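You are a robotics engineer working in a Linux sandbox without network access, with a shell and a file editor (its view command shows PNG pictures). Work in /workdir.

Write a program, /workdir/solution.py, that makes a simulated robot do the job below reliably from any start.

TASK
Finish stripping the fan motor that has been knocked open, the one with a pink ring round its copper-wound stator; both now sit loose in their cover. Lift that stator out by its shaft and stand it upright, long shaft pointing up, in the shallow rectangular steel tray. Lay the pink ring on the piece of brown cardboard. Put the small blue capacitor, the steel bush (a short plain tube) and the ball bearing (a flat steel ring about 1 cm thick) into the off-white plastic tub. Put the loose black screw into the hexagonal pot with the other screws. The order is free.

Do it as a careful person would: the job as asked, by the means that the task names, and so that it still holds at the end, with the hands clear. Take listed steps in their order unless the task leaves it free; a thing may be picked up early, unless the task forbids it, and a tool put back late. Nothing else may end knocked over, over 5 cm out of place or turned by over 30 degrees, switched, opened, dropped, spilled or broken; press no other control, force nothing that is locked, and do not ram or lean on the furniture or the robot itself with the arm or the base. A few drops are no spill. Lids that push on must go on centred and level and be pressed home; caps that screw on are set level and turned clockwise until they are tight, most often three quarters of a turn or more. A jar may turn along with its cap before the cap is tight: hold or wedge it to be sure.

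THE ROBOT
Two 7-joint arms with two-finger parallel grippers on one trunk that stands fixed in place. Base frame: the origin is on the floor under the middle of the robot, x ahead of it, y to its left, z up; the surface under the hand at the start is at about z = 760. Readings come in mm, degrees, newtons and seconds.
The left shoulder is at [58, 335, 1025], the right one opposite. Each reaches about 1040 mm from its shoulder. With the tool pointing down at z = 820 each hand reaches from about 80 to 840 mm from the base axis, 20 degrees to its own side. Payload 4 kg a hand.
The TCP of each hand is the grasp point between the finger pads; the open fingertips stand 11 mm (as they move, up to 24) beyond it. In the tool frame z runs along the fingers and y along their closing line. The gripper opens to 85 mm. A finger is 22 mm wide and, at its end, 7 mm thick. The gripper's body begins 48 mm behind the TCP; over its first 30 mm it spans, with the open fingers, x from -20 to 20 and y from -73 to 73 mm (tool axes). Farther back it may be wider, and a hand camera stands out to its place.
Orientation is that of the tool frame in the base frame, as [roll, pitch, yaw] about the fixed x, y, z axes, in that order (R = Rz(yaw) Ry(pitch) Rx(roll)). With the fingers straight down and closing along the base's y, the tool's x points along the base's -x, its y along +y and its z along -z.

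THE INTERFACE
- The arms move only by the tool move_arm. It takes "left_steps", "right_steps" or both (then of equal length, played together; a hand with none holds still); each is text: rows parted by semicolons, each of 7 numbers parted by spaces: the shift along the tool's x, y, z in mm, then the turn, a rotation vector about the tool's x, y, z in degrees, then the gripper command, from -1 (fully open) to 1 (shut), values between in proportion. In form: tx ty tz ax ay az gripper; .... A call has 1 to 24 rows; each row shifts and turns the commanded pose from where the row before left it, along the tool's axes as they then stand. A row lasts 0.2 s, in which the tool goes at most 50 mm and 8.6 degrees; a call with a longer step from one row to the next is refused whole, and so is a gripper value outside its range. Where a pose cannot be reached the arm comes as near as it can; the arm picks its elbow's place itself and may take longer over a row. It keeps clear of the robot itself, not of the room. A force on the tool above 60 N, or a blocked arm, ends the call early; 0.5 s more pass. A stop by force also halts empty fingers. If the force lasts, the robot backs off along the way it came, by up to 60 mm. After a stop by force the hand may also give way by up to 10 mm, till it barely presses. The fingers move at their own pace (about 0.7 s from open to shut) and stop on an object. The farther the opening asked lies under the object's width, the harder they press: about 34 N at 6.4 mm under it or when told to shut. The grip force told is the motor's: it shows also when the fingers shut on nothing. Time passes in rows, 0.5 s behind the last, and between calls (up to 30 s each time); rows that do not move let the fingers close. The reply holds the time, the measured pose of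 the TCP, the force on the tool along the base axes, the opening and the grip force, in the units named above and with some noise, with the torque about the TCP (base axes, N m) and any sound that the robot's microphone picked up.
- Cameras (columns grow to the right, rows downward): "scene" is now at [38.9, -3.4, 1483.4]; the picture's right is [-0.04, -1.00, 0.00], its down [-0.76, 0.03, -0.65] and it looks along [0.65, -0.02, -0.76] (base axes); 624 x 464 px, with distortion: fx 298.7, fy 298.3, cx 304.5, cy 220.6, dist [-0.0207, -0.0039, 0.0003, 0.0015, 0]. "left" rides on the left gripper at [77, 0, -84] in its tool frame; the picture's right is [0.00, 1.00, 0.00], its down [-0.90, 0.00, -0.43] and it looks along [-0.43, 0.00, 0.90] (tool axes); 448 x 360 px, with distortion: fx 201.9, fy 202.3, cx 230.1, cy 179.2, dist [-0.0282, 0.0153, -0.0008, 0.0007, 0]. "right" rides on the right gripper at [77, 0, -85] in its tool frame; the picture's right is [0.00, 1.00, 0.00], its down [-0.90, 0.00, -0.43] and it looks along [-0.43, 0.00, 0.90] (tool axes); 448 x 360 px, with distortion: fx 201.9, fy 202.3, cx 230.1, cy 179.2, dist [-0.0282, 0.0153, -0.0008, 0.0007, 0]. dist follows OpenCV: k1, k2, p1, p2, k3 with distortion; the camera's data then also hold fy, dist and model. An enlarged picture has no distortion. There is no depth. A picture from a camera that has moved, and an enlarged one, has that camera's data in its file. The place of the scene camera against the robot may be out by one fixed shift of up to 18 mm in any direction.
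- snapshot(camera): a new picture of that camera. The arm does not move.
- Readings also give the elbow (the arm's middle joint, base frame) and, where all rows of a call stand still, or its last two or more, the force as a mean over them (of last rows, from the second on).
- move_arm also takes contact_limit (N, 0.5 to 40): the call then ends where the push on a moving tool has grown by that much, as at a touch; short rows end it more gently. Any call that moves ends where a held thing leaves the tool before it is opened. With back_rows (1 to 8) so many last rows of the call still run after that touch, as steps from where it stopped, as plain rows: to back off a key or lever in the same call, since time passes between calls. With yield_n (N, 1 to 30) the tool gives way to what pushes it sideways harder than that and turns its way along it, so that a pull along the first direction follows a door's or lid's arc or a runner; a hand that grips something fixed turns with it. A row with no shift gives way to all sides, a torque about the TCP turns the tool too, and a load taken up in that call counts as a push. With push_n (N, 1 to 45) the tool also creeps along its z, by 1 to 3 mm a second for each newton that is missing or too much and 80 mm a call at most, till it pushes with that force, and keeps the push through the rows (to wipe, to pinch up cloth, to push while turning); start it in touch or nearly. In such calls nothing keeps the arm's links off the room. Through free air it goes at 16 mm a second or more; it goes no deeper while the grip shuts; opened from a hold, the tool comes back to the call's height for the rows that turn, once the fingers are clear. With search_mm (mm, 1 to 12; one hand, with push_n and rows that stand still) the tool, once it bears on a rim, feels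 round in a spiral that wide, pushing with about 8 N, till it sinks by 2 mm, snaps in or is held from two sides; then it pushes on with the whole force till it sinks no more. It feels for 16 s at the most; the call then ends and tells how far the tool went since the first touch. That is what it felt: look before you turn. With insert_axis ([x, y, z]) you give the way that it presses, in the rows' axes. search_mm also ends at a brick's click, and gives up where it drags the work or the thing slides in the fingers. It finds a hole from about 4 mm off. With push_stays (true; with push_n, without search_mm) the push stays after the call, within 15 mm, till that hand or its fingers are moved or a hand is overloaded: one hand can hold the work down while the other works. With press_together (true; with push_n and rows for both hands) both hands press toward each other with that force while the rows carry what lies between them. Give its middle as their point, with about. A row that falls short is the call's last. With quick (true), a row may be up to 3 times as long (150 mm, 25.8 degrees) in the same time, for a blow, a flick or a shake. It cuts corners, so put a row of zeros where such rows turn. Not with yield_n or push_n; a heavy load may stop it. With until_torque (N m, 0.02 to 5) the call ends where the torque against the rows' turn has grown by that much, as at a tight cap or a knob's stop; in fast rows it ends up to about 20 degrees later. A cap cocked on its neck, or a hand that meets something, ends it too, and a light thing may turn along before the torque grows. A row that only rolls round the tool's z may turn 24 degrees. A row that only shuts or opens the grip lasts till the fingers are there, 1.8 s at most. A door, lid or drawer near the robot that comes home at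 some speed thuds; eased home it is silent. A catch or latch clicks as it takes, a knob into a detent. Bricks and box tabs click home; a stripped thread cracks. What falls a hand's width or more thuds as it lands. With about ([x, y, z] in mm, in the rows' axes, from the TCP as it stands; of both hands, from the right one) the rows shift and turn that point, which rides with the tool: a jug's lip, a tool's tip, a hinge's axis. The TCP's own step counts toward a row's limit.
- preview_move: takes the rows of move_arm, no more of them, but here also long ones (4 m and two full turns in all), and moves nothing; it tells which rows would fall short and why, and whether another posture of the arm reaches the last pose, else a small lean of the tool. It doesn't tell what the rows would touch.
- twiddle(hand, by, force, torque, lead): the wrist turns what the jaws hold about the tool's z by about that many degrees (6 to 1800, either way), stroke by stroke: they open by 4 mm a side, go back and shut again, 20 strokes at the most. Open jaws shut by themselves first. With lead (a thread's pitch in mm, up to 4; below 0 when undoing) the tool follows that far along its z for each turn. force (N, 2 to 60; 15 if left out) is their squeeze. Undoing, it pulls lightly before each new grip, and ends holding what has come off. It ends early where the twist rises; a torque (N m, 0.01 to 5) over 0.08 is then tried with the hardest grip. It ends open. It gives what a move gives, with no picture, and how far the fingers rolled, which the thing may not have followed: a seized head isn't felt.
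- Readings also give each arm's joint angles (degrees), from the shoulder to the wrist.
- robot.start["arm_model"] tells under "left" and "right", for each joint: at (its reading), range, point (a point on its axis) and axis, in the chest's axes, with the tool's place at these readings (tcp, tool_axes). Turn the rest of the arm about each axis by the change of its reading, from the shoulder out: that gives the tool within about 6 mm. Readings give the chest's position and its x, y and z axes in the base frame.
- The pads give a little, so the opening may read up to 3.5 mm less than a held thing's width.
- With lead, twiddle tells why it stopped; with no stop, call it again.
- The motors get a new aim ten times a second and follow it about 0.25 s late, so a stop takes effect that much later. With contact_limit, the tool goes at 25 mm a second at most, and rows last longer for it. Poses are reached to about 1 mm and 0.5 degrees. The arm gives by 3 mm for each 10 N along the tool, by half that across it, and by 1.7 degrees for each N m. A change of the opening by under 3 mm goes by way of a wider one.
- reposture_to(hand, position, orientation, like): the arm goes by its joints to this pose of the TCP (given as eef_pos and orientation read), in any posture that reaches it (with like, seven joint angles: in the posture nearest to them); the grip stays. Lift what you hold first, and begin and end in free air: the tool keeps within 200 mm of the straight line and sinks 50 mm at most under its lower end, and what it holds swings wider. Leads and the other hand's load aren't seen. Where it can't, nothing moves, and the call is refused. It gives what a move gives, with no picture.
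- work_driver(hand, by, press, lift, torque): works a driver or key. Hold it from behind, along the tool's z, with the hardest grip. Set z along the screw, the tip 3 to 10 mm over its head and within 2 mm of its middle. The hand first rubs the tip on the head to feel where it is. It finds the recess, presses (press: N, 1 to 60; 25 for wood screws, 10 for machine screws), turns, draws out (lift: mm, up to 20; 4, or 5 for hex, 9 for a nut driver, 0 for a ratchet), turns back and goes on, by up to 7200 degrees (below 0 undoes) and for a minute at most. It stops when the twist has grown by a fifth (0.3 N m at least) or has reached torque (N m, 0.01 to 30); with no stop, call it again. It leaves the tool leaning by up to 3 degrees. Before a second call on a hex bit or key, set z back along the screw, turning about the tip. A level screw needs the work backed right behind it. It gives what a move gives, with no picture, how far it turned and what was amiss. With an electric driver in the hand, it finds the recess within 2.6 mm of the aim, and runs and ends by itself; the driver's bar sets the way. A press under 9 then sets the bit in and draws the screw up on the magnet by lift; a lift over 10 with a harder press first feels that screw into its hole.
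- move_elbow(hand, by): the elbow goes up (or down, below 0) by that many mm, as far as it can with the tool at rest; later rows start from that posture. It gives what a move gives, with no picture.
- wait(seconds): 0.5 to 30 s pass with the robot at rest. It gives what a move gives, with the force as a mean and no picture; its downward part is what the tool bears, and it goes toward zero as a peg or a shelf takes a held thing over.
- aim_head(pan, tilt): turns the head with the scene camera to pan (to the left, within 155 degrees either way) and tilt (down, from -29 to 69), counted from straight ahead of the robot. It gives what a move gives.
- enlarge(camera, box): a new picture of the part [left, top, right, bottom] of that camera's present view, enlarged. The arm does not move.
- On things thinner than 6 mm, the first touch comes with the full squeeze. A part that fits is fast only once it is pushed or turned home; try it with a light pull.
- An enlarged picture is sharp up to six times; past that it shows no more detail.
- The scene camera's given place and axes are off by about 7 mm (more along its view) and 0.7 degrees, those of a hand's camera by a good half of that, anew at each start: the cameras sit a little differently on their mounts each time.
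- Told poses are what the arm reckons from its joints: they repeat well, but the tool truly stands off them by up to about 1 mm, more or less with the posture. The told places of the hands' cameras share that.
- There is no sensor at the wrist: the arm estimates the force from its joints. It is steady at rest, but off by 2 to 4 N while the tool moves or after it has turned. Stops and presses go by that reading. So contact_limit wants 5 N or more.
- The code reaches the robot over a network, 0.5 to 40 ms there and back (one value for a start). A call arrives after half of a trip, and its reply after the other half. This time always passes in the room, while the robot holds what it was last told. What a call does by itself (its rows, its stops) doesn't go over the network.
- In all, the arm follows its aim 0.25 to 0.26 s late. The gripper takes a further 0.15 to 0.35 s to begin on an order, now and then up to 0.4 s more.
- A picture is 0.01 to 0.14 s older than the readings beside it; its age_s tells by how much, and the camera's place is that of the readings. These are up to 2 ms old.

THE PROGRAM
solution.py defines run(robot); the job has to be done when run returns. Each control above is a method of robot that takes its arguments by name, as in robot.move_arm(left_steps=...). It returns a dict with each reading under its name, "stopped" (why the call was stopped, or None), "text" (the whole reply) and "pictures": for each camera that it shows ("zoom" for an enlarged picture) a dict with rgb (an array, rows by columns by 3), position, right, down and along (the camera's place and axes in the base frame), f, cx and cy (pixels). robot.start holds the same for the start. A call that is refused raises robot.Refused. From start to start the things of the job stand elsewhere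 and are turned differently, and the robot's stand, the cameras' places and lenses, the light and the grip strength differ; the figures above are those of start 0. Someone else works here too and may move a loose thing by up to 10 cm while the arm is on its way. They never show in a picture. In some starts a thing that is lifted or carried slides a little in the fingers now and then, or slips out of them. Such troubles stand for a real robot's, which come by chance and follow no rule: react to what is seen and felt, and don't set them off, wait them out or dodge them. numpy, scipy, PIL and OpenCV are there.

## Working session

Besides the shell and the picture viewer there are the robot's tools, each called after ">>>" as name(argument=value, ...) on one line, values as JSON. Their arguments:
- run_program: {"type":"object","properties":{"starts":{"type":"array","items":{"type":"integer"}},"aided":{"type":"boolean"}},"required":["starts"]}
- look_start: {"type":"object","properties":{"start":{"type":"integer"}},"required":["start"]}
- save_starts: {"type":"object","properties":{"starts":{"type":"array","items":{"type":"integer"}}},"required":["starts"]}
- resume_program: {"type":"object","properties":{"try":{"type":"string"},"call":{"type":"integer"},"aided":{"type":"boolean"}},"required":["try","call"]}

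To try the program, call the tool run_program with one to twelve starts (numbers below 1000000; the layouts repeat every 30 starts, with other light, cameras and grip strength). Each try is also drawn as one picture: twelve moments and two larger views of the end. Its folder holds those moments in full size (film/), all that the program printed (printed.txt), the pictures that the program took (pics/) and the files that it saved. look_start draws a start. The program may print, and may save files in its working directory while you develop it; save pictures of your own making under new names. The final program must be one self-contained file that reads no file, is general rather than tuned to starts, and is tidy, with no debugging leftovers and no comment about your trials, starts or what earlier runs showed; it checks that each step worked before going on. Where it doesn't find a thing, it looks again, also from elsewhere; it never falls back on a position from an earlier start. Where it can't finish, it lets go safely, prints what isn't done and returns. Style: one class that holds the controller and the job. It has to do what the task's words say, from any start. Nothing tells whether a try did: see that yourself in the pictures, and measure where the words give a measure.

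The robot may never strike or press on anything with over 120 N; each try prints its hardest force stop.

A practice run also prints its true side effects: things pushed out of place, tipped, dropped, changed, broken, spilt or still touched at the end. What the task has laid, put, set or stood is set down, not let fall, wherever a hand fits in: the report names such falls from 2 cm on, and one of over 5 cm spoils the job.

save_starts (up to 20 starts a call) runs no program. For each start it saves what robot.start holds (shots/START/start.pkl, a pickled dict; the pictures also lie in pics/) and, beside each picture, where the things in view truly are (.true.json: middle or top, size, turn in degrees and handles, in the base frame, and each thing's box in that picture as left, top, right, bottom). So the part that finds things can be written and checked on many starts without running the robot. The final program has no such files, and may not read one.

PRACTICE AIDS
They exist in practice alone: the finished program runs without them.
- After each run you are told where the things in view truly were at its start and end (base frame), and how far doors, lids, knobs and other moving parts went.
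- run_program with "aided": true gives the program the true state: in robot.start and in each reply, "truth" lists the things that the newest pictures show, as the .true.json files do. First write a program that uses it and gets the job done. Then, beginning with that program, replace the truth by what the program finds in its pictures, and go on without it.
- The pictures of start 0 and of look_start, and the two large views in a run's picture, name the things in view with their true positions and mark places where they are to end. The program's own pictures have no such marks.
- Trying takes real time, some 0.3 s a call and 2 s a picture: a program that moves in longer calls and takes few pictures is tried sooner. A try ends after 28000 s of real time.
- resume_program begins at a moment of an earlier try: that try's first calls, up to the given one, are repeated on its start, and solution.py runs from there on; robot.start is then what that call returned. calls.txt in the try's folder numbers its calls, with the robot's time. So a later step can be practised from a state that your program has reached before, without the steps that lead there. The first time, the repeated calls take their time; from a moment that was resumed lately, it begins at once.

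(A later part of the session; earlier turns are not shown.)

```bash
cd /workdir; cat dev/vision.py
```

```text
"""Finish stripping the fan motor and sort its parts.

The head camera finds the things roughly. The hand cameras, calibrated on the pink ring, find them
exactly before each grip and check each result. Lengths are in mm and angles in degrees.
"""
from collections import namedtuple
from contextlib import suppress
from itertools import product

import cv2
import numpy as np
from numpy.linalg import norm
from scipy.ndimage import gaussian_filter1d
from scipy.optimize import least_squares
from scipy.spatial.transform import Rotation

UP = np.array([0.0, 0.0, 1.0])

# The robot.
SIDE = {'left': 1, 'right': -1}
SHOULDER = {hand: np.array([60.0, 330.0 * side, 1025.0]) for hand, side in SIDE.items()}
UPPER_ARM, FOREARM, WRIST = 421.0, 314.6, 309.5
OPEN = 85.0
FINGERTIP = 23.7                            # how far the nearly shut fingers reach past the TCP
TOE = np.array([-11.0, 0.0, FINGERTIP])     # the lowest edge of the fingers when they point forward
EASY_TORQUE, FULL_TORQUE = 31.5, 33.3       # N m at the shoulder; not much more and the arm sinks

# The work.
BENCH = 760.0
AREA = (730, 20), (380, 650)                # the middle and half size of the bench within reach
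TRAVEL = BENCH + 240                        # a hand passes over everything at this height
CARRY = {'stator': BENCH + 90, 'ring': BENCH + 70}      # their undersides on the way
TRAY_FLOOR, CARDBOARD_TOP, COVER_TOP = BENCH + 4, BENCH + 5, BENCH + 36
RING_SEATED = BENCH + 45                    # the top of the ring while it sits in the cover
RING_RADIUS = 75.0
HEIGHT = {'stator': 145.0, 'ring': 25.0}
MASS = {'stator': 1.0, 'ring': 0.6}
PIECES = {'stator': ('stator', 'shaft'), 'ring': ('ring',)}
BULK = {'cover': (100, 36), 'ring': (80, 45), 'stator': (68, 75), 'shaft': (15, 149), 'tub': (54, 87),
        'pot': (54, 40), 'tray': (110, 24), 'bearing': (18, 11), 'bush': (16, 20),
        'capacitor': (18, 20)}              # radius and height of the things to keep clear of
INSIDE = {'tub': (42, 15), 'pot': (26, 28)}     # radius and height of what lies in a vessel
# Where each small part goes, and the hand's heading and tilt there, so that they come to lie apart.
PARTS = {'screw': ('pot', 0, 0), 'bearing': ('tub', 60, -17), 'bush': ('tub', -60, -17),
         'capacitor': ('tub', 0, 17)}

SURE, LIKELY = 0.5, 0.3                     # scores of a match
TRIES = 7


# ---------------------------------------------------------------------------------------- geometry

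def at(xy, z):
    return np.array([xy[0], xy[1], z], float)


def apart(a, b):
    """Distance as seen from above."""
    return norm((a - b)[..., :2], axis=-1)


def unit(vector):
    return vector / norm(vector)


def wrap(angle):
    return (angle + 180) % 360 - 180


def ramp(value, none, full):
    return np.clip((value - none) / (full - none), 0, 1)


def turn(axes, angles):
    return Rotation.from_euler(axes, angles, degrees=True).as_matrix()


def spin(vector):
    return Rotation.from_rotvec(vector, degrees=True).as_matrix()


def spin_between(first, second):
    return Rotation.from_matrix(first.T @ second).as_rotvec(degrees=True)


def pointing(heading, tilt):
    """Tool axes with the fingers raised by tilt from straight down toward heading, camera on top."""
    return turn('xyz', [180, -tilt, heading])


def leaning(axis):
    """The shortest turn that takes the vertical to axis."""
    return Rotation.align_vectors([axis], [UP])[0].as_matrix()


def lean(axis):
    return np.degrees(np.arccos(unit(axis)[2]))


def circle(radius, count=24):
    angles = np.linspace(0, 2 * np.pi, count, endpoint=False)
    return radius * np.c_[np.cos(angles), np.sin(angles), 0 * angles]


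def outward(hand, place):
    return unit(at(place - SHOULDER[hand], 0))


def azimuth(hand, place):
    x, y, _ = outward(hand, place)
    return np.degrees(np.arctan2(y, x))


def crossing(rays):
    """The point nearest to some rays, each given by two of its points."""
    across = [np.eye(3) - np.outer(unit(end - start), unit(end - start)) for start, end in rays]
    return np.linalg.solve(sum(across), sum(matrix @ start for matrix, (start, _) in zip(across, rays)))


def posture(hand, tcp, axes, swivel=30):
    """Joint angles and elbow for a pose, with the elbow swung outward by swivel; None if out of reach."""
    shoulder, side, wrist = SHOULDER[hand], SIDE[hand], tcp - WRIST * axes[:, 2]
    span, line = norm(wrist - shoulder), unit(wrist - shoulder)
    if not 255 < span < UPPER_ARM + FOREARM - 8:
        return None
    along = (UPPER_ARM ** 2 - FOREARM ** 2 + span ** 2) / (2 * span)
    bulge = spin(-side * swivel * line) @ unit(UP - line * line[2])
    elbow = shoulder + along * line + np.sqrt(UPPER_ARM ** 2 - along ** 2) * bulge
    upper, fore = unit(elbow - shoulder), unit(wrist - elbow)
    hinge = unit(np.cross(upper, fore))
    frames = (np.c_[np.cross(hinge, upper), hinge, upper],
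              np.c_[np.cross(hinge, fore), hinge, fore].T @ axes * [-1, -1, 1])
    first, last = Rotation.from_matrix(frames).as_euler('ZYZ', degrees=True)
    joints = np.r_[first, np.degrees(np.arccos(upper @ fore)), last] * [-side, 1, side, 1, side, 1, side]
    return min(either_wrist(joints), key=lambda angles: max(abs(angles[4]), abs(angles[6]))), elbow


def above(hand, tcp, axes):
    """The point at travelling height over a pose, drawn in toward the shoulder as far as reach demands."""
    for back in range(0, 200, 10):
        top = at(tcp, max(tcp[2], TRAVEL)) - back * outward(hand, tcp)
        if posture(hand, top, axes):
            return top
    raise RuntimeError(f'the {hand} hand cannot reach there')


def either_wrist(joints):
    return joints, wrap(joints * [1, 1, 1, 1, 1, -1, 1] + [0, 0, 0, 0, 180, 0, 180])


def shoulder_torque(tcp, axes, swivel, mass, place):
    """N m with which the left shoulder holds up the arm and a mass at place."""
    elbow = posture('left', tcp, axes, swivel)[1]
    levers = np.array([elbow, tcp - WRIST * axes[:, 2], tcp, place]) - SHOULDER['left']
    return 9.81e-3 * np.array([1.98, 1.98, 1.01, mass]) @ levers @ outward('left', elbow)


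def easiest_swivel(tcp, axes):
    """The widest swing of the left elbow that keeps it well above the things on the bench."""
    return next((swivel for swivel in range(75, 30, -5) if posture('left', tcp, axes, swivel)[1][2] > 1085), 30)


def hand_boxes(opening, count=2):
    """Grids of points through the fingers, knuckles and links, then the camera bracket and the body."""
    half = opening / 2
    jaw = (((-11, half, -20), (11, half + 8, FINGERTIP)), ((-18, half - 10, -50), (18, half + 31, -20)),
           ((-20, 0, -80), (20, 68, -50)))
    corners = [np.multiply(ends, [1, side, 1]) for ends in jaw for side in (1, -1)]
    corners += [((-57, -20, -115), (95, 20, -77)), ((-40, -40, -220), (40, 40, -75))]
    return np.array([list(product(*np.linspace(*ends, count).T)) for ends in corners])


# ------------------------------------------------------------------------------------------ vision

def box(length, width, corner):
    """A rounded rectangle, as the signed distance to its outline."""
    def distance(x, y):
        x, y = abs(x) - length / 2 + corner, abs(y) - width / 2 + corner
        return np.hypot(np.maximum(x, 0), np.maximum(y, 0)) + np.minimum(np.maximum(x, y), 0) - corner
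    return distance


def hexagon(x, y):
    return np.maximum(abs(y), 0.866 * abs(x) + 0.5 * abs(y)) - 47


def screw_outline(x, y):
    return np.minimum(box(23, 5.5, 1)(x - 3, y), box(4, 10, 1)(x + 6.5, y))


Picture = namedtuple('Picture', 'colour position axes focal middle')
Form = namedtuple('Form', 'size z grain marks outline period')
Found = namedtuple('Found', 'score place yaw form')


def oblong(length, width, corner, height, grain, *marks):
    """How a thing looks from above: an outline at a height over the bench, matched at grain mm a pixel.

    A mark (cue, inner, outer, weight) expects a cue in a band of distances from the outline, or forbids
    it there if the weight is negative.
    """
    return Form((length, width), BENCH + height, grain, marks, box(length, width, corner), 180)


def disc(diameter, *rest):
    return oblong(diameter, diameter, diameter / 2, *rest)._replace(period=0)


def edge(distance, weight):
    return 'edge', distance, distance, weight


ALONE = ('bare', 9, 17, .3), ('dark', 9, 17, -.6)
FORMS = {
    'ring': [disc(160, height, 2, edge(0, .6), edge(-10, .6), ('pink', -9, -1, .5), ('dark', -9, -1, -1))
             for height in (45, 27, 61)],
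    'stator': [disc(90, 52, 1.5, ('copper', -12, -2, 1), ('copper', -25, -17, -1))],
    'shaft': [disc(14.4, 149, .4, edge(0, .6), edge(-3.3, 1), ('black', -8, -4.5, .7), ('black', -3, 0, -.7))],
    'cardboard': [oblong(200, 130, 1, 5, 3, edge(0, .7), ('brown', -65, -3, .7), ('brown', 4, 20, -1))],
    'tray': [oblong(213, 143, 14, 24, 3, edge(0, 1), ('bare', 8, 25, .5), ('brown', -25, 0, -1),
                    ('pink', -20, 10, -2))],
    'tub': [disc(106, 87, 2, edge(0, 1), ('cream', -25, -2, .7), ('dark', -10, -2, -.5))],
    'pot': [oblong(108, 94, 0, 40, 2, edge(0, .7), edge(-10, 1), ('dim', -47, -12, .6),
                   ('dark', -9, -1, -.3), ('cream', -9, -1, -.4))._replace(outline=hexagon, period=60)],
    'bearing': [disc(35, 11, 1, edge(0, .7), edge(-10, .9), ('dark', -6, -3, -.6), *ALONE)],
    'bush': [disc(32, 20, 1, edge(0, .5), edge(-3, .8), ('dark', -6, -3, .8), *ALONE),
             oblong(20, 32, 1, 16, 1, edge(0, 1), ('dim', -10, -1, .6), ('dull', -10, -1, 1),
                    ('bare', 8, 16, 2))],
    'capacitor': [oblong(33, 20, 3, 10, 1.2, ('blue', -10, -1, 1), ('blue', 4, 14, -2), *ALONE),
                  disc(20, 33, 1, edge(0, .7), ('blue', -10, -1, .7), ('blue', 3, 10, -3), *ALONE)],
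    'screw': [oblong(24, 10, 0, 4, .8, edge(0, 1.1), ('dim', -3, -1, 1), ('bare', 3, 11, 1.5),
                     ('dark', 3, 11, -3))._replace(outline=screw_outline, period=360)],
}


def project(picture, points):
    local = (points - picture.position) @ picture.axes.T
    pixels = local[..., :2] / np.maximum(local[..., 2:], 1) * picture.focal + picture.middle
    return pixels.astype(np.float32)


def remounted(picture, error):
    """The picture with its camera shifted and turned by error, in the camera's own axes."""
    return picture._replace(position=picture.position + error[:3] @ picture.axes,
                            axes=spin(error[3:6]) @ picture.axes)


def sample(pictures, points):
    """The colours at a grid of points; NaN where no picture shows them."""
    colour = np.full(points.shape, np.nan, np.float32)
    for picture in pictures:
        shown = cv2.remap(picture.colour, project(picture, points), None, cv2.INTER_LINEAR,
                          borderValue=(np.nan,) * 3)
        colour = np.where(np.isnan(colour), shown, colour)
    return colour


def plane(centre, steps, grain):
    x, y = np.mgrid[-steps[0]:steps[0] + 1, -steps[1]:steps[1] + 1] * grain
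    return centre + np.dstack([x, y, 0 * x])


def cues(colour):
    """Maps of how well each pixel shows each colour, and of the way that edges run through it."""
    light = colour.max(2)
    red, blue = colour[..., 0] - colour[..., 1], colour[..., 2] - colour[..., 1]

    def hue(its_red, its_blue, spread):
        return ramp(np.hypot(red - its_red, blue - its_blue), spread, spread / 2)

    xx = xy = yy = 0
    for layer in (light, 2 * red, 2 * blue):
        gx, gy = np.gradient(cv2.GaussianBlur(layer, (5, 5), .8))
        xx, xy, yy = xx + gx * gx, xy + gx * gy, yy + gy * gy
    energy, lit = xx + yy + .04 ** 2, ramp(light, -1.1, -.7)
    maps = dict(seen=1 + 0 * energy, straight=(xx - yy) / energy, slanted=2 * xy / energy,
                pink=hue(.32, .06, .26) * lit, brown=hue(.27, -.41, .22) * lit, blue=hue(-.26, .24, .28),
                cream=hue(.09, -.16, .16), copper=hue(.7, -.42, .5), dull=hue(.07, -.07, .35),
                dim=ramp(light, -.3, -.65), dark=ramp(light, -.6, -1), black=ramp(light, -1.6, -2.1),
                bare=hue(0, 0, .25) * ramp(light, -.9, -.5))
    return {name: np.nan_to_num(cue) for name, cue in maps.items()}


def scan(pictures, form, centre, reach, yaws, grain, unseen):
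    """The places within reach of centre, how well the form fits at each (1 at best), and at which yaw.

    Each mark that falls short costs its weight, and the part of the form that is out of sight costs unseen.
    """
    extent = (norm(form.size) if form.period else form.size[0]) / 2 + max(0, *(m[2] for m in form.marks))
    margin = int(extent / grain) + 3
    places = plane(at(centre, form.z), (np.ones(2) * reach / grain).astype(int) + margin, grain)
    maps, scores = cues(sample(pictures, places)), []

    def mean(cue, weights):
        return cv2.matchTemplate(cue, weights.astype(np.float32), cv2.TM_CCORR)

    for yaw in yaws:
        local = plane(0, (margin, margin), grain) @ turn('z', yaw)
        distance = form.outline(local[..., 0], local[..., 1])
        gx, gy = np.gradient(distance, grain)
        faults, whole = 0, 0
        for cue, inner, outer, weight in form.marks:
            band = np.exp(-(np.maximum(np.maximum(inner - distance, distance - outer), 0) / grain / .8) ** 2)
            band /= band.sum()
            if cue == 'edge':
                fault = (mean(maps['seen'], band) - mean(maps['straight'], band * (gx * gx - gy * gy))
                         - mean(maps['slanted'], band * 2 * gx * gy))
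            else:
                fault = mean(maps['seen'] - maps[cue] if weight > 0 else maps[cue], band)
            faults, whole = faults + (weight * fault) ** 2, whole + band / len(form.marks)
        seen = mean(maps['seen'], whole)
        scores.append(1 - np.hypot(np.sqrt(faults + .01) / np.maximum(seen, .1), unseen * (1 - seen)))
    return places[margin:-margin, margin:-margin], np.max(scores, 0), yaws[np.argmax(scores, 0)]


def find(pictures, forms, centre, reach, barred=(), unseen=3):
    """The best match of any form within reach of centre and outside the barred (centre, radius) circles."""
    matches = []
    for form in forms:
        step = np.degrees(6 * form.grain / norm(form.size))
        yaws = np.arange(0, form.period or 1, step)
        places, scores, yaws = scan(pictures, form, centre, reach, yaws, form.grain, unseen)
        for middle, radius in barred:
            scores[apart(places, middle) < radius] = -9
        best = np.unravel_index(scores.argmax(), scores.shape)
        yaws = yaws[best] + np.linspace(-step, step, 9 if form.period else 1)
        places, fine, yaws = scan(pictures, form, places[best], 5 * form.grain, yaws, form.grain / 2, 0)
        peak = np.maximum(fine - fine.max() + .04, 0)
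        place = np.tensordot(peak, places, 2) / peak.sum()
        matches.append(Found(scores[best], place, np.average(yaws, weights=peak), form))
    return max(matches, key=lambda match: match.score)


def ring_line(picture, centre, axis=UP, slack=25):
    """Pixels along the middle of the ring's pink top, sought within slack of where it is expected."""
    radii = RING_RADIUS + np.arange(-slack - 8, slack + 8, .25)
    points = centre + (circle(1, 90) @ leaning(axis).T)[:, None] * radii[:, None]
    colour = sample([picture], points)
    level = np.exp(colour[..., 0]) * (.3 + cues(colour)['pink'])
    slope = np.nan_to_num(gaussian_filter1d(level, 3, order=1))
    band = np.sqrt(np.maximum(slope[:, :-40], 0) * np.maximum(-slope[:, 40:], 0))
    clear = band.max(1) > .3 * np.percentile(band.max(1), 90)
    return project(picture, points[clear, band[clear].argmax(1) + 20])


def ring_misses(picture, pixels, centre, axis=UP):
    rays = np.c_[(pixels - picture.middle) / picture.focal, np.ones(len(pixels))] @ picture.axes
    offset = picture.position - centre
    return norm(offset - rays * (offset @ axis / (rays @ axis))[:, None], axis=1) - RING_RADIUS


def fit_ring(picture, centre):
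    """The middle of the ring's top and its axis, from a slanting view."""
    def misses(guess, pixels, stiffness):
        return np.r_[ring_misses(picture, pixels, guess[:3], at(guess[3:], 1)), stiffness * guess[3:]]

    fit = np.r_[centre, 0, 0]
    for slack in (25, 10, 4):
        pixels = ring_line(picture, fit[:3], at(fit[3:], 1), slack)
        fit = least_squares(misses, fit, args=(pixels, 3), loss='cauchy', f_scale=slack / 6, x_scale='jac').x
    if lean(at(fit[3:], 1)) < 3:
        fit = least_squares(misses, np.r_[fit[:3], 0, 0], args=(pixels, 1e4), loss='cauchy', x_scale='jac').x
    return fit[:3], unit(at(fit[3:], 1))


def fit_mount(pictures, centre):
    """The error in a hand camera's mounting that makes its views of the ring agree, and the ring's place."""
    lines = [ring_line(picture, centre) for picture in pictures]

    def misses(guess):
        views = [ring_misses(remounted(picture, guess), line, at(guess[6:], centre[2]))
                 for picture, line in zip(pictures, lines)]
        return np.concatenate(views + [.8 * guess[:3], 7 * guess[3:6]])

    fit = least_squares(misses, np.r_[np.zeros(6), centre[:2]], loss='soft_l1', f_scale=2).x
    return fit[:6], at(fit[6:], centre[2])


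def unlike(first, second):
    """Where two colour images of the same view differ, apart from their overall light."""
    change = np.nan_to_num(first - second)
    change = cv2.GaussianBlur(change - np.median(change, (0, 1)), (0, 0), 1.5)
    return abs(change).max(2) > .2


def bench_colour(rgb):
    pixels = cv2.blur(rgb, (5, 5)).reshape(-1, 3)
    level = pixels.min(1)
    return np.log(np.median(pixels[level >= .6 * np.percentile(level, 90)], 0) + 6)


def changes(old, new):
    """The new picture with all that is as in the old one painted as bare bench."""
    changed = cv2.dilate(unlike(old.colour, new.colour).astype(np.uint8), np.ones((7, 7), np.uint8))
    return new._replace(colour=new.colour * changed[..., None])


def as_picture(shot):
    return Picture(shot['rgb'], np.array(shot['position'], float),
                   np.array([shot['right'], shot['down'], shot['along']], float), shot['f'],
                   np.array([shot['cx'], shot['cy']]))
```

```bash
cd /workdir; sed -n 1,330p dev/job.py
```

```text
# ------------------------------------------------------------------------------ controller and job

class Job:
    """A step that goes wrong raises RuntimeError and is tried again; a thing not found raises LookupError."""

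    def __init__(self, robot):
        self.robot, self.now = robot, robot.start
        self.aim = {hand: self.pose(hand) for hand in SIDE}
        self.opening = dict.fromkeys(SIDE, OPEN)
        self.lens = {}          # each hand's camera in its tool's axes
        for hand, (tcp, axes) in self.aim.items():
            view = as_picture(robot.start['pictures'][hand])
            self.lens[hand] = view._replace(position=(view.position - tcp) @ axes, axes=view.axes @ axes)
        self.mount = {camera: np.zeros(6) for camera in ('scene', *SIDE)}
        self.tints = {camera: [] for camera in self.mount}
        self.overview = []      # the head camera's first pictures
        self.view = None        # the latest picture from a hand
        self.place = {}         # where each thing was last known to be
        self.load = {}          # what each hand holds, and its foot in the tool's axes
        self.without = {}       # how each small part's vessel looked without it
        self.set_down = set()   # what was last put down on its goal rather than lost on the way
        self.tried = []         # the place and the closing line of each grip so far

    # Moving.

    def pose(self, hand):
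        return np.array(self.now[hand + '_eef_pos'], float), turn('xyz', self.now[hand + '_orientation'])

    def width(self, hand):
        return self.now[hand + '_width']

    def row(self, hand, shift=(0, 0, 0), rotation=(0, 0, 0)):
        return ' '.join(f'{value:.4f}' for value in (*shift, *rotation, 1 - 2 * self.opening[hand] / OPEN))

    def grip(self, opening, *hands):
        self.opening.update(dict.fromkeys(hands, min(opening, OPEN)))
        self.now = self.robot.move_arm(**{hand + '_steps': self.row(hand) for hand in hands})

    def move_together(self, goals, speed=200, feel=False):
        """Go straight to a pose with each hand. With feel, stop at a touch and tell whether there was one."""
        legs = {hand: (tcp - self.aim[hand][0], spin_between(self.aim[hand][1], axes))
                for hand, (tcp, axes) in goals.items()}
        count = max(max(norm(way) / (.2 * speed), norm(rotation) / 8, .01) for way, rotation in legs.values())
        shares = np.ones(int(np.ceil(count)))
        if count > .3 and not feel:
            shares = np.r_[.35, .7, shares[2:], .7, .35]
        for batch in np.array_split(shares / shares.sum(), np.ceil(len(shares) / 24)):
            began, call = dict(self.aim), {'contact_limit': 6.5} if feel else {}
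            for hand, (way, rotation) in legs.items():
                rows = []
                for share in batch:
                    tcp, axes = self.aim[hand]
                    rows.append(self.row(hand, share * way @ axes, share * rotation))
                    self.aim[hand] = tcp + share * way, axes @ spin(share * rotation)
                call[hand + '_steps'] = ';'.join(rows)
            self.now = self.robot.move_arm(**call)
            stopped = self.now['stopped']
            if any(self.width(hand) < 2 for hand in self.load):
                stopped = 'the load has left the fingers'
            if stopped and 'as much as was asked' not in stopped:
                self.aim.update({hand: self.pose(hand) for hand in legs})
                raise RuntimeError(stopped)
            if stopped:
                for hand, (way, _) in legs.items():
                    tcp, axes = began[hand]
                    self.aim[hand] = tcp + unit(way) * (unit(way) @ (self.pose(hand)[0] - tcp)), axes
                return True
        for hand in legs:       # rows are relative, so keep the aim from drifting off the readings
            (tcp, axes), (read_tcp, read_axes) = self.aim[hand], self.pose(hand)
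            self.aim[hand] = (tcp + read_tcp) / 2, axes @ spin(.3 * spin_between(axes, read_axes))
        return False

    def move(self, hand, tcp, axes=None, **manner):
        return self.move_together({hand: (tcp, self.aim[hand][1] if axes is None else axes)}, **manner)

    def shift(self, hand, way, **manner):
        return self.move(hand, self.aim[hand][0] + way, **manner)

    def reposture(self, hand, tcp, axes, joints):
        angles = Rotation.from_matrix(axes).as_euler('xyz', degrees=True)
        try:
            self.now = self.robot.reposture_to(hand=hand, position=tcp.tolist(), orientation=angles.tolist(),
                                               like=joints.tolist())
        except self.robot.Refused:
            return False
        self.aim = {each: self.pose(each) for each in SIDE}
        return True

    def rise(self, hand):
        tcp, axes = self.aim[hand]
        if tcp[2] < TRAVEL - 10:
            self.move(hand, above(hand, tcp, axes))

    def travel(self, hand, tcp, axes, swivel=None):
        """Go to a pose over the top of everything; with swivel, take up that posture on the way."""
        def arrived():
            here, facing = self.pose(hand)
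            return norm(here - top) < 8 and norm(spin_between(facing, axes)) < 4

        top = above(hand, tcp, axes)
        joints, elbow = posture(hand, top, axes, swivel or 30)
        self.rise(hand)
        twist = abs(joints[6] - self.now[hand + '_joint angles'][6])
        if not swivel and max(twist, norm(spin_between(self.aim[hand][1], axes))) < 125:
            self.move(hand, top, axes, speed=245)
        if swivel or not arrived() or norm(elbow - self.now[hand + '_elbow']) > 260:
            if not self.reposture(hand, top, axes, joints):
                self.move(hand, top, axes)
        if not arrived():
            raise RuntimeError(f'the {hand} hand did not get where it was sent')
        if tcp[2] < top[2] - 1:
            self.move(hand, tcp, axes)

    def park(self, *hands):
        for hand in hands:
            rest = np.array([380.0, 580.0 * SIDE[hand], TRAVEL + 100])
            if norm(self.pose(hand)[0] - rest) > 10:
                self.travel(hand, rest, pointing(20 * SIDE[hand], 0), swivel=25)

    def let_go(self):
        """Set down whatever is still held right where it is, open the fingers and lift the hands."""
        for hand in sorted(SIDE, key=self.width):
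            if hand in self.load:
                name, foot = self.load.pop(hand)
                tcp, axes = self.pose(hand)
                self.place[name] = tcp + axes @ foot
                if self.width(hand) > 3:
                    with suppress(RuntimeError):
                        self.move(hand, at(tcp, BENCH + FINGERTIP), speed=20, feel=True)
            if self.opening[hand] == 0:
                self.grip(self.width(hand) + 8, hand)
        for hand in SIDE:
            self.rise(hand)

    # Seeing.

    def enlarge(self, camera, low, high):
        """A part of a camera's view, in log colour against the bare bench."""
        shot = self.robot.enlarge(camera=camera, box=[int(side) for side in (*low, *high)])['pictures']['zoom']
        bench = bench_colour(shot['rgb'])
        self.tints[camera].append(bench - bench[1])
        colour = np.log(shot['rgb'] + 6.0) - bench[1] - np.median(self.tints[camera], 0)
        return remounted(as_picture(shot)._replace(colour=colour.astype(np.float32)), self.mount[camera])

    def photograph(self, hand, centre, radius):
        """Take a picture of a round patch with a hand's camera and blank out the fingers."""
        (tcp, axes), lens = self.pose(hand), self.lens[hand]
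        pixels = project(lens, (centre + circle(radius) - tcp) @ axes)
        size = np.array(lens.colour.shape[1::-1])
        self.view = self.enlarge(hand, np.clip(pixels.min(0), 0, size - 40), np.clip(pixels.max(0), 40, size))
        for corners in hand_boxes(self.width(hand))[:6]:
            hull = cv2.convexHull(project(self.view, tcp + corners @ axes.T).astype(np.int32))
            cv2.fillConvexPoly(self.view.colour, hull, (np.nan,) * 3)
        return self.view

    def survey(self):
        """Picture the whole bench in six parts from the head, with the arms out of the way."""
        self.park(*SIDE)
        if not self.overview:
            self.now = self.robot.aim_head(pan=0, tilt=50)
        whole = as_picture(self.robot.snapshot(camera='scene')['pictures']['scene'])
        corners = at(AREA[0], BENCH) + at(AREA[1], 0) * list(product((-1.05, 1.05), (-1.05, 1.05), [0]))
        pixels = np.clip(project(whole, corners), 3, np.array(whole.colour.shape[1::-1]) - 3)
        step = np.ptp(pixels, axis=0) / (3, 2)
        lows = pixels.min(0) + step * list(product(range(3), range(2)))
        return [self.enlarge('scene', low - 3, low + step + 3) for low in lows]

    def sight_pose(self, hand, place, axes, ray, height=TRAVEL):
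        """The pose at a height from which the hand's camera sees place along ray."""
        camera = axes @ self.lens[hand].position
        return place - camera + ray * (height + camera[2] - place[2]) / ray[2], axes

    def hover(self, hand, place, slant=0, skew=0):
        """Bring the hand's camera over a place, as steeply as reach allows; tell whether it can get there."""
        heading = azimuth(hand, place) + skew
        for angle in range(slant, 48, 4):
            ray = pointing(heading, angle)[:, 2]
            tcp, axes = self.sight_pose(hand, place, pointing(heading, angle + 12), ray)
            if posture(hand, tcp, axes) and posture(hand, tcp + 20 * axes[:, 0], axes):
                self.travel(hand, tcp, axes)
                return True
        return False

    def barred(self, name):
        """Circles in which a loose part is not to be looked for."""
        taken = [other for other in ('tub', 'pot', 'stator') if name in PARTS and other in self.place]
        return [(self.place[other], 55) for other in taken]

    def look(self, hand, name, place, reach, enough):
        """Look down on a place and follow a thing near it until it lies still under the camera."""
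        form = FORMS[name][0]
        for reach in (reach, 45, 45):
            if not self.hover(hand, at(place, form.z), slant=20 * (name == 'ring')):
                break
            view = self.photograph(hand, at(place, form.z), max(form.size) / 2 + 125)
            found = find([view], FORMS[name], place, reach, self.barred(name))
            if found.score > enough and apart(found.place, place) < 15:
                self.place[name] = found.place
                return found
            if found.score < LIKELY or apart(found.place, place) < 15:
                break
            place = found.place
        return None

    def hints(self, name):
        """Where to look, how widely, and the score that will do: the last place, what is new, all round."""
        last = self.place[name]
        yield last, 115, SURE
        pictures = self.survey()
        news = [changes(*pair) for pair in zip(self.overview, pictures)]
        for views, reach, enough in ((news, 35, LIKELY), (pictures, 115, SURE)):
            found = find(views, FORMS[name], *AREA, self.barred(name))
            if found.score > LIKELY:
                yield found.place, reach, enough
        grid = plane(at(AREA[0], BENCH) - [110, 0, 0], (1, 3), 170).reshape(-1, 3)
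        for place in sorted(grid, key=lambda each: apart(each, last)):
            yield place, 115, SURE

    def locate(self, hand, name):
        for place, reach, enough in self.hints(name):
            found = SIDE[hand] * place[1] > -250 and self.look(hand, name, place, reach, enough)
            if found:
                return found
        raise LookupError(f'the {name} is nowhere to be seen')

    def glance(self, hand, known, reach):
        """Find a known thing once more without moving, though the hand may hide half of it."""
        view = self.photograph(hand, known.place, max(known.form.size) / 2 + reach + 20)
        return find([view], [known.form], known.place, reach, unseen=.7)

    def confirm(self, hand, name, known, slack=8):
        found = self.glance(hand, known, slack + 10)
        if found.score < LIKELY - .1 or apart(found.place, known.place) > slack:
            raise RuntimeError(f'the {name} is no longer where it was')

    def calibrate(self, hand):
        """Find how the hand's camera sits on its mount, from four views of the ring."""
        centre = at(self.locate(hand, 'ring').place, RING_SEATED)
        pictures = [self.view]
        for skew, tilt, aside, height in ((-60, 12, -.3, 0), (0, 0, 0, 80), (60, 12, .3, 0)):
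            axes = pointing(azimuth(hand, centre) + skew, tilt)
            ray = axes @ ([aside, -.33, 1] @ self.lens[hand].axes)
            self.travel(hand, *self.sight_pose(hand, centre, axes, ray, TRAVEL + height))
            pictures.append(self.photograph(hand, centre, 115))
        self.mount[hand], self.place['cover'] = fit_mount(pictures, centre)

    def contents(self, hand, vessel):
        """A vessel, and a picture of what lies in it."""
        found, (radius, height) = self.locate(hand, vessel), INSIDE[vessel]
        points = plane(at(found.place, BENCH + height), (radius, radius), 1)
        colour = sample([self.view], points)
        colour[apart(points, found.place) > radius] = np.nan
        return found, colour

    def sight_stator(self):
        """The top of the stator's shaft, and its axis."""
        coils = self.locate('left', 'stator')
        shaft = find([self.view], FORMS['shaft'], coils.place, 10)
        if shaft.score > SURE and apart(shaft.place, coils.place) < 4:
            return shaft.place, UP
        heights = [shaft.form._replace(z=shaft.form.z + rise) for rise in (-20, 0, 20, 40)]
        coil_rays, shaft_rays = [], []
        for skew in (-45, 45):
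            self.hover('left', coils.place, slant=16, skew=skew)
            view = self.photograph('left', coils.place, 150)
            coil_rays.append((view.position, find([view], FORMS['stator'], coils.place, 30).place))
            shaft_rays.append((view.position, find([view], heights, coils.place, 65).place))
        top = crossing(shaft_rays)
        return top, unit(top - crossing(coil_rays))

    # Planning.

    def crowding(self, points, *ignored):
        """How far points come within a safe distance of the known things, summed over those."""
        gaps = [np.maximum(apart(points, self.place[name]) - radius, 5 * (points[..., 2] - BENCH - height))
                for name, (radius, height) in BULK.items() if name not in ignored]
        return sum(max(12 - gap.min(), 0) for gap in gaps)

    def choose_grip(self, hand, options, *ignored):
        """The best of some (cost, tcp, axes, opening) that is in reach, has room and has not failed before."""
        def cost(option):
            own, tcp, axes, opening = option
            points = tcp + hand_boxes(opening, 4).reshape(-1, 3) @ axes.T
            under = sample([self.view], (points * [1, 1, 0] + (BENCH + 10) * UP)[None])[0]
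            clutter = (under.min(1) < -.8) & (points[:, 2] < BENCH + 30)
            repeats = sum(norm(tcp - where) < 20 and abs(axes[:, 1] @ line) > .85 for where, line in self.tried)
            return own + 3 * self.crowding(points, *ignored) + 1.5 * clutter.sum() + 14 * repeats

        options = [option for option in options
                   if all(posture(hand, option[1] + lift * UP, option[2]) for lift in (0, 135))]
        if not options:
            raise RuntimeError('there is no grip within reach')
        _, tcp, axes, opening = min(options, key=cost)
        self.tried.append((tcp, axes[:, 1]))
        return tcp, axes, opening

    def plan_pinch(self, hand, name, part):
        """A grip on a small part from above: across it if there is room, else end to end."""
        ahead, form = azimuth(hand, part.place), part.form
        ways = [(0, ahead + skew, 0, form.size[0]) for skew in range(-90, 90, 15)]
        if form.period:
            ways = [(25 * (quarter % 2) + abs(skew) + abs(aside), part.yaw + 90 * quarter + skew, aside,
                     form.size[1 - quarter % 2])
                    for quarter, skew, aside in product(range(4), (-15, 0, 15), (-7, 0, 7))]
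        middle = part.place if form.period else at(part.place, (BENCH + form.z) / 2)
        options = []
        for (cost, heading, aside, width), tilt in product(ways, (0, 7, 14, 22, 30, -10, -20)):
            axes, twist = pointing(heading, tilt), abs(wrap(heading - ahead))
            height = max(BENCH + 1.2, form.z - 13) + abs(axes[2]) @ abs(TOE)
            tcp = middle + aside * pointing(heading, 0)[:, 0] + axes[:, 2] * (height - middle[2]) / axes[2, 2]
            if twist < 110:
                options.append((cost + .5 * abs(tilt) + .04 * twist, tcp, axes, width + 14))
        return self.choose_grip(hand, options, name)

    def plan_landing(self, target, tilt):
        """The pose that sets the load on target; off its middle only where the shoulder needs that."""
        name, foot = self.load['left']
        if name == 'stator':
            lengthwise = turn('z', target.yaw)[:, 0]
            spots = [(abs(off) / 6, at(target.place, TRAY_FLOOR) + off * lengthwise) for off in range(-28, 29, 14)]
        else:
            inward = -outward('left', target.place)
            spots = [(off ** 2 / 60, at(target.place, CARDBOARD_TOP) + off * inward) for off in range(0, 41, 10)]
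        options = []
        for (cost, spot), skew in product(spots, range(-50, 11, 5)):
            axes = pointing(azimuth('left', spot) + skew, tilt)
            tcp = spot - axes @ foot
            over = tcp + 50 * UP
```

```bash
cd /workdir; sed -n 331,640p dev/job.py
```

```text
            if posture('left', over, axes) and posture('left', tcp, axes):
                torque = shoulder_torque(over, axes, easiest_swivel(over, axes), MASS[name], spot)
                cost += torque + 10 * max(torque - EASY_TORQUE, 0) + 50 * max(torque - FULL_TORQUE, 0)
                cost += self.crowding(tcp + hand_boxes(30, 3) @ axes.T, *PIECES[name], 'tray')
                bends = [abs(posture('left', over - back * outward('left', over), axes, swivel)[0][5])
                         for back in (0, 90) for swivel in (30, 45, 60)]
                options.append((cost + .4 * max(15 - min(bends), 0), tcp, axes))     # a straight wrist whirls
        if not options:
            raise RuntimeError(f'the place for the {name} is out of reach')
        return min(options, key=lambda option: option[0])[1:]

    def plan_route(self, tcp, axes):
        """A halt short of the landing pose, such that the load goes round things rather than over them."""
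        (name, foot), (start, facing) = self.load['left'], self.aim['left']
        own, underside = PIECES[name], foot + circle(BULK[name][0]) @ axes
        body = np.vstack([*hand_boxes(15, 3), underside])
        lowest = max(CARRY[name] - (axes @ foot)[2], start[2])
        options = []
        for back, angle, lift in product((180, 230), range(-60, 61, 15), (0, 25, 50)):
            halt = at(tcp - back * turn('z', angle) @ outward('left', tcp), lowest + lift)
            shares = np.linspace(0, 1, 10)
            poses = [(at(start + share * (halt - start), halt[2]),
                      facing @ spin(share * spin_between(facing, axes))) for share in shares]
            poses += [(at(halt + share * (tcp - halt), halt[2]), axes) for share in shares]
            swept = np.array([where + body @ way.T for where, way in poses])
            shadow = swept[:, -len(underside):] * [1, 1, 0]
            cost = 5 * self.crowding(swept, *own) + self.crowding(shadow, *own, 'tray', 'cover', 'ring')
            if posture('left', halt, axes):
                options.append((cost + .5 * lift + .1 * (apart(start, halt) + back + abs(angle)), halt))
        return min(options, key=lambda option: option[0])[1]

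    # The small parts.

    def close_on(self, hand, name, foot, width, slack):
        self.grip(0, hand)
        if abs(self.width(hand) - width) > slack:
            raise RuntimeError(f'the fingers did not close on the {name}')
        tcp, axes = self.pose(hand)
        self.load[hand] = name, (foot - tcp) @ axes
        self.set_down.discard(name)

    def reach_for(self, hand, name, tcp):
        """Feel the way down to a pose; a touch is in order only at its very end."""
        if self.move(hand, tcp, speed=25, feel=True):
            if self.pose(hand)[0][2] > tcp[2] + 3.5:
                raise RuntimeError(f'the hand met something on its way to the {name}')
            self.shift(hand, UP)

    def pick(self, hand, name):
        part = self.locate(hand, name)
        tcp, axes, opening = self.plan_pinch(hand, name, part)
        self.grip(opening, hand)
        self.move(hand, tcp + 135 * UP, axes)
        self.confirm(hand, name, part)
        self.reach_for(hand, name, tcp - 38 * axes[:, 2])
        self.confirm(hand, name, part, slack=14)
        self.reach_for(hand, name, tcp)
        self.close_on(hand, name, part.place, opening - 14, 6)

    def deliver(self, hand, name, target):
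        """Lower the held part into its vessel as far as the hand fits, and release it there."""
        vessel, skew, tilt = PARTS[name]
        axes = pointing(azimuth(hand, target.place) + skew, tilt)
        inward, width = axes[:, 2], self.width(hand)
        self.move(hand, at(self.aim[hand][0], target.place[2] + 52), speed=100)
        self.move(hand, target.place - 55 * inward, axes, speed=150)
        try:
            self.confirm(hand, vessel, target)
        except RuntimeError:
            target = self.locate(hand, vessel)
            self.travel(hand, target.place - 55 * inward, axes)
        depth = 43 - .73 * width if vessel == 'tub' else 12
        self.move(hand, target.place - 24 * inward, speed=60)
        if self.move(hand, target.place + depth * inward, speed=15, feel=True):
            self.shift(hand, -(7 if vessel == 'tub' else 2) * inward)
        self.grip(width + 5, hand)
        if self.width(hand) < width + 3.5:      # the knuckles press on the vessel
            self.grip(width - 4, hand)
            self.shift(hand, -8 * inward)
            self.grip(width + 5, hand)
        del self.load[hand]
        self.place[name] = target.place
        self.move(hand, target.place - 55 * inward, speed=80)

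    def stow(self, name):
        """Tell whether a small part has come to lie in its vessel; if not, take it there."""
        vessel = PARTS[name][0]
        hand, idle = ('left', 'right') if vessel == 'tub' else ('right', 'left')
        self.park(idle)
        self.grip(OPEN, hand)
        target, contents = self.contents(hand, vessel)
        change = unlike(self.without.setdefault(name, contents), contents)
        if apart(self.place[name], target.place) < 70 and change.sum() > 200:
            self.place[name] = target.place
            return True
        self.pick(hand, name)
        self.deliver(hand, name, target)
        return False

    # The stator and the ring.

    def ease_shoulder(self, tcp, axes):
        """Swing the left elbow out if the shoulder could not otherwise hold the load out at tcp."""
        (name, foot), here = self.load['left'], self.aim['left'][0]
        elbow = self.now['left_elbow']
        swivel = min(range(-90, 120, 3), key=lambda angle: norm(posture('left', here, axes, angle)[1] - elbow))
        if shoulder_torque(tcp, axes, swivel - 10, MASS[name], tcp + axes @ foot) < EASY_TORQUE:
            return
        for angle in np.arange(easiest_swivel(tcp, axes), swivel + 3, -15)[::-1]:
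            joints = min(either_wrist(posture('left', here, axes, angle)[0]),
                         key=lambda angles: abs(angles - self.now['left_joint angles']).sum())
            if not self.reposture('left', here, axes, joints):
                self.move('left', here + 60 * UP, axes, speed=80)
                self.reposture('left', here + 60 * UP, axes, joints)
                self.move('left', here, axes, speed=80)

    def check_hold(self, tilt):
        """Look how the load hangs in the fingers: allow for a slide of the shaft, but not for a droop."""
        (name, foot), (tcp, axes) = self.load['left'], self.pose('left')
        axis = axes @ pointing(0, tilt)[2]
        top = tcp + axes @ foot + HEIGHT[name] * axis
        view = self.photograph('left', top, 120 if name == 'ring' else 40)
        if name == 'ring':
            misses = abs(ring_misses(view, ring_line(view, top, axis, slack=45), top, axis))
            if len(misses) < 8 or np.percentile(misses, 80) > 22:
                raise RuntimeError('the ring droops in the fingers')
            return
        ends = [top - slide * axis for slide in range(0, 25, 4)]
        found = max((find([view], [FORMS['shaft'][0]._replace(z=end[2])], end, 4, unseen=.3) for end in ends),
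                    key=lambda match: match.score)
        if found.score < LIKELY:
            raise RuntimeError('the shaft has slid too far through the fingers')
        self.load['left'] = name, foot + (found.place - top)[2] * axis @ axes

    def carry(self, goal, target, tilt):
        """Lift what the left hand holds, take it to the goal and set it down there."""
        (name, foot), (tcp, axes) = self.load['left'], self.pose('left')
        self.shift('left', max(CARRY[name] - (tcp + axes @ foot)[2], 25) * UP, speed=40)
        self.check_hold(tilt)
        tcp, axes = self.plan_landing(target, tilt)
        halt = self.plan_route(tcp, axes)
        self.move('left', at(self.aim['left'][0], halt[2]), speed=60)
        self.move('left', halt, axes, speed=130)
        self.check_hold(tilt)
        for _ in range(4):
            found = self.glance('left', target, 110)
            if found.score < LIKELY or apart(found.place, target.place) < 35:     # so flat a view is rough
                break
            target, self.place[goal] = found, found.place
        tcp, axes = self.plan_landing(target, tilt)
        self.move('left', tcp - 90 * outward('left', tcp) + max(halt[2] - tcp[2], 60) * UP, axes, speed=100)
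        self.ease_shoulder(tcp + 50 * UP, axes)
        self.move('left', tcp + 50 * UP, axes, speed=80)
        self.move('left', tcp + 32 * UP, axes, speed=50)
        if not self.move('left', tcp - 16 * UP, speed=10, feel=True):
            raise RuntimeError(f'the {name} did not touch down')
        del self.load['left']
        self.set_down.add(name)
        self.place[name] = target.place
        self.grip(self.width('left') + 18, 'left')
        self.shift('left', -70 * axes[:, 2] if name == 'stator' else 45 * UP, speed=80)
        self.shift('left', 30 * UP - 100 * outward('left', tcp))

    def move_stator(self):
        """Tell whether the stator stands upright in the tray; if not, take it there by its shaft."""
        self.park('right')
        self.grip(OPEN, 'left')
        tray = self.locate('left', 'tray')
        top, axis = self.sight_stator()
        foot, self.place['shaft'] = top - HEIGHT['stator'] * axis, top
        along, across, _ = abs((foot - tray.place) @ turn('z', tray.yaw))
        if 'stator' in self.set_down and along < 45 and across < 10 and lean(axis) < 3:
            return True
        options = []
        for skew in range(-95, 46, 20):
            axes = leaning(axis) @ pointing(azimuth('left', top) + skew, 68)
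            options.append((abs(skew + 35) / 4 + 100 * axes[2, 2], top - 30 * axis - 5 * axes[:, 2], axes, 50))
        tcp, axes, opening = self.choose_grip('left', options, *PIECES['stator'])
        self.travel('left', tcp + 75 * axis, axes, swivel=55)
        self.confirm('left', 'stator', Found(1, top, 0, FORMS['shaft'][0]._replace(z=top[2])))
        self.grip(opening, 'left')
        self.reach_for('left', 'stator', tcp)
        self.close_on('left', 'stator', foot, 15, 4)
        self.carry('tray', tray, 68)
        return False

    def unseat_ring(self, top):
        """Too little of the seated ring shows for one hand, so both lift it onto the cover's rim."""
        self.hover('left', top + [0, 330, 0])
        self.grip(OPEN, 'right')
        shift = self.locate('right', 'ring').place - top
        if apart(shift, 0 * shift) > 6:
            raise RuntimeError('the ring is no longer where it was')
        grips = {}
        for hand, middle in (('right', top + shift), ('left', top)):
            axes = pointing(-90 * SIDE[hand], 25)
            toe = at(middle, COVER_TOP + 1) + RING_RADIUS * axes[:, 1] + [0, 5 * SIDE[hand], 0]
            grips[hand] = toe - axes @ TOE, axes
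            self.travel(hand, grips[hand][0] + 60 * UP, axes)

        def both(aside, up, **manner):
            return self.move_together({hand: (tcp + [0, aside, up], axes)
                                       for hand, (tcp, axes) in grips.items()}, **manner)

        self.grip(28, *SIDE)
        both(0, 15, speed=80)
        if both(0, 0, speed=20, feel=True) and self.pose('left')[0][2] > grips['left'][0][2] + 3:
            raise RuntimeError('the fingers met something beside the ring')
        self.grip(0, *SIDE)
        for hand in SIDE:
            self.close_on(hand, 'ring', top, 11, 3)
        both(0, 24, speed=25)
        both(45, 24, speed=50)
        both(45, 16, speed=15)
        self.load.clear()
        self.place['ring'] = top + [0, 45, 0]
        self.grip(28, *SIDE)
        both(45, 80, speed=100)

    def move_ring(self):
        """Tell whether the ring lies on the cardboard; if not, bring it a step nearer to that."""
        self.park('right')
        self.grip(OPEN, 'left')
        if apart(self.place['stator'], self.place['ring']) < 60:
            raise LookupError('the stator is still in the way')
        cardboard = self.locate('left', 'cardboard')
        ring = self.locate('left', 'ring')
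        top, axis = fit_ring(self.view, ring.place)
        foot, flat = top - HEIGHT['ring'] * axis, lean(axis) < 5
        if 'ring' in self.set_down and flat and apart(foot, cardboard.place) < 46 and foot[2] < CARDBOARD_TOP + 6:
            return True
        if flat and abs(top[2] - RING_SEATED) < 5 and apart(top, self.place['cover']) < 110:
            self.place['cover'] = ring.place
            self.unseat_ring(ring.place)
            return False
        tilt = np.interp(apart(cardboard.place, SHOULDER['left']), (780, 950), (42, 58))
        options = []
        for skew in range(-110, 91, 10):
            level = pointing(azimuth('left', top) + skew, tilt)
            reach = RING_RADIUS * level[:, 1] - level[:, 1] + 9 * unit(at(level[:, 2], 0)) - level @ TOE
            options.append((abs(skew + 40) / 5, foot + leaning(axis) @ reach, leaning(axis) @ level, 30))
        tcp, axes, opening = self.choose_grip('left', options, 'ring')
        self.grip(opening, 'left')
        self.travel('left', tcp + 60 * axis, axes, swivel=55)
        if flat:
            self.confirm('left', 'ring', ring._replace(place=top, form=ring.form._replace(z=top[2])))
        self.reach_for('left', 'ring', tcp)
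        self.close_on('left', 'ring', foot, 12, 4)
        self.carry('cardboard', cardboard, tilt)
        return False

    # The whole.

    def get_bearings(self):
        """Find everything roughly from the head, and calibrate all three cameras on the ring."""
        self.overview = self.survey()
        rough = self.place['ring'] = find(self.overview, FORMS['ring'][:1], *AREA).place
        for hand in SIDE:
            self.park(*SIDE)
            self.mount[hand] = np.zeros(6)
            self.grip(OPEN, hand)
            self.calibrate(hand)
        self.mount['scene'][:3] = self.overview[0].axes @ (self.place['cover'] - rough)
        self.overview = [remounted(picture, self.mount['scene']) for picture in self.overview]
        self.place['stator'] = self.place['shaft'] = self.place['cover']
        for name in ('tub', 'pot', 'tray', 'cardboard', *PARTS):
            self.place[name] = find(self.overview, FORMS[name], *AREA, self.barred(name)).place
        return True

    def persist(self, step, *arguments):
        """Repeat a step until it sees its work done; tell whether it did."""
        for _ in range(TRIES):
            try:
                if step(*arguments):
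                    return True
            except (RuntimeError, ValueError, LookupError, self.robot.Refused) as trouble:
                print(trouble)
                with suppress(RuntimeError, self.robot.Refused):
                    self.let_go()
                if isinstance(trouble, LookupError):
                    break
        return False

    def run(self):
        if not self.persist(self.get_bearings):
            print('Not done: anything, as the motor with the pink ring was not found.')
            return
        done = {f'{name} into the {PARTS[name][0]}': self.persist(self.stow, name) for name in PARTS}
        placed = self.persist(self.move_stator)
        done['ring onto the cardboard'] = self.persist(self.move_ring)
        done['stator into the tray'] = placed and self.persist(self.move_stator)
        with suppress(RuntimeError, self.robot.Refused):
            self.park(*SIDE)
        missing = [task for task, finished in done.items() if not finished]
        print('Not done: ' + ', '.join(missing) + '.' if missing else 'Done.')


def run(robot):
    Job(robot).run()
```

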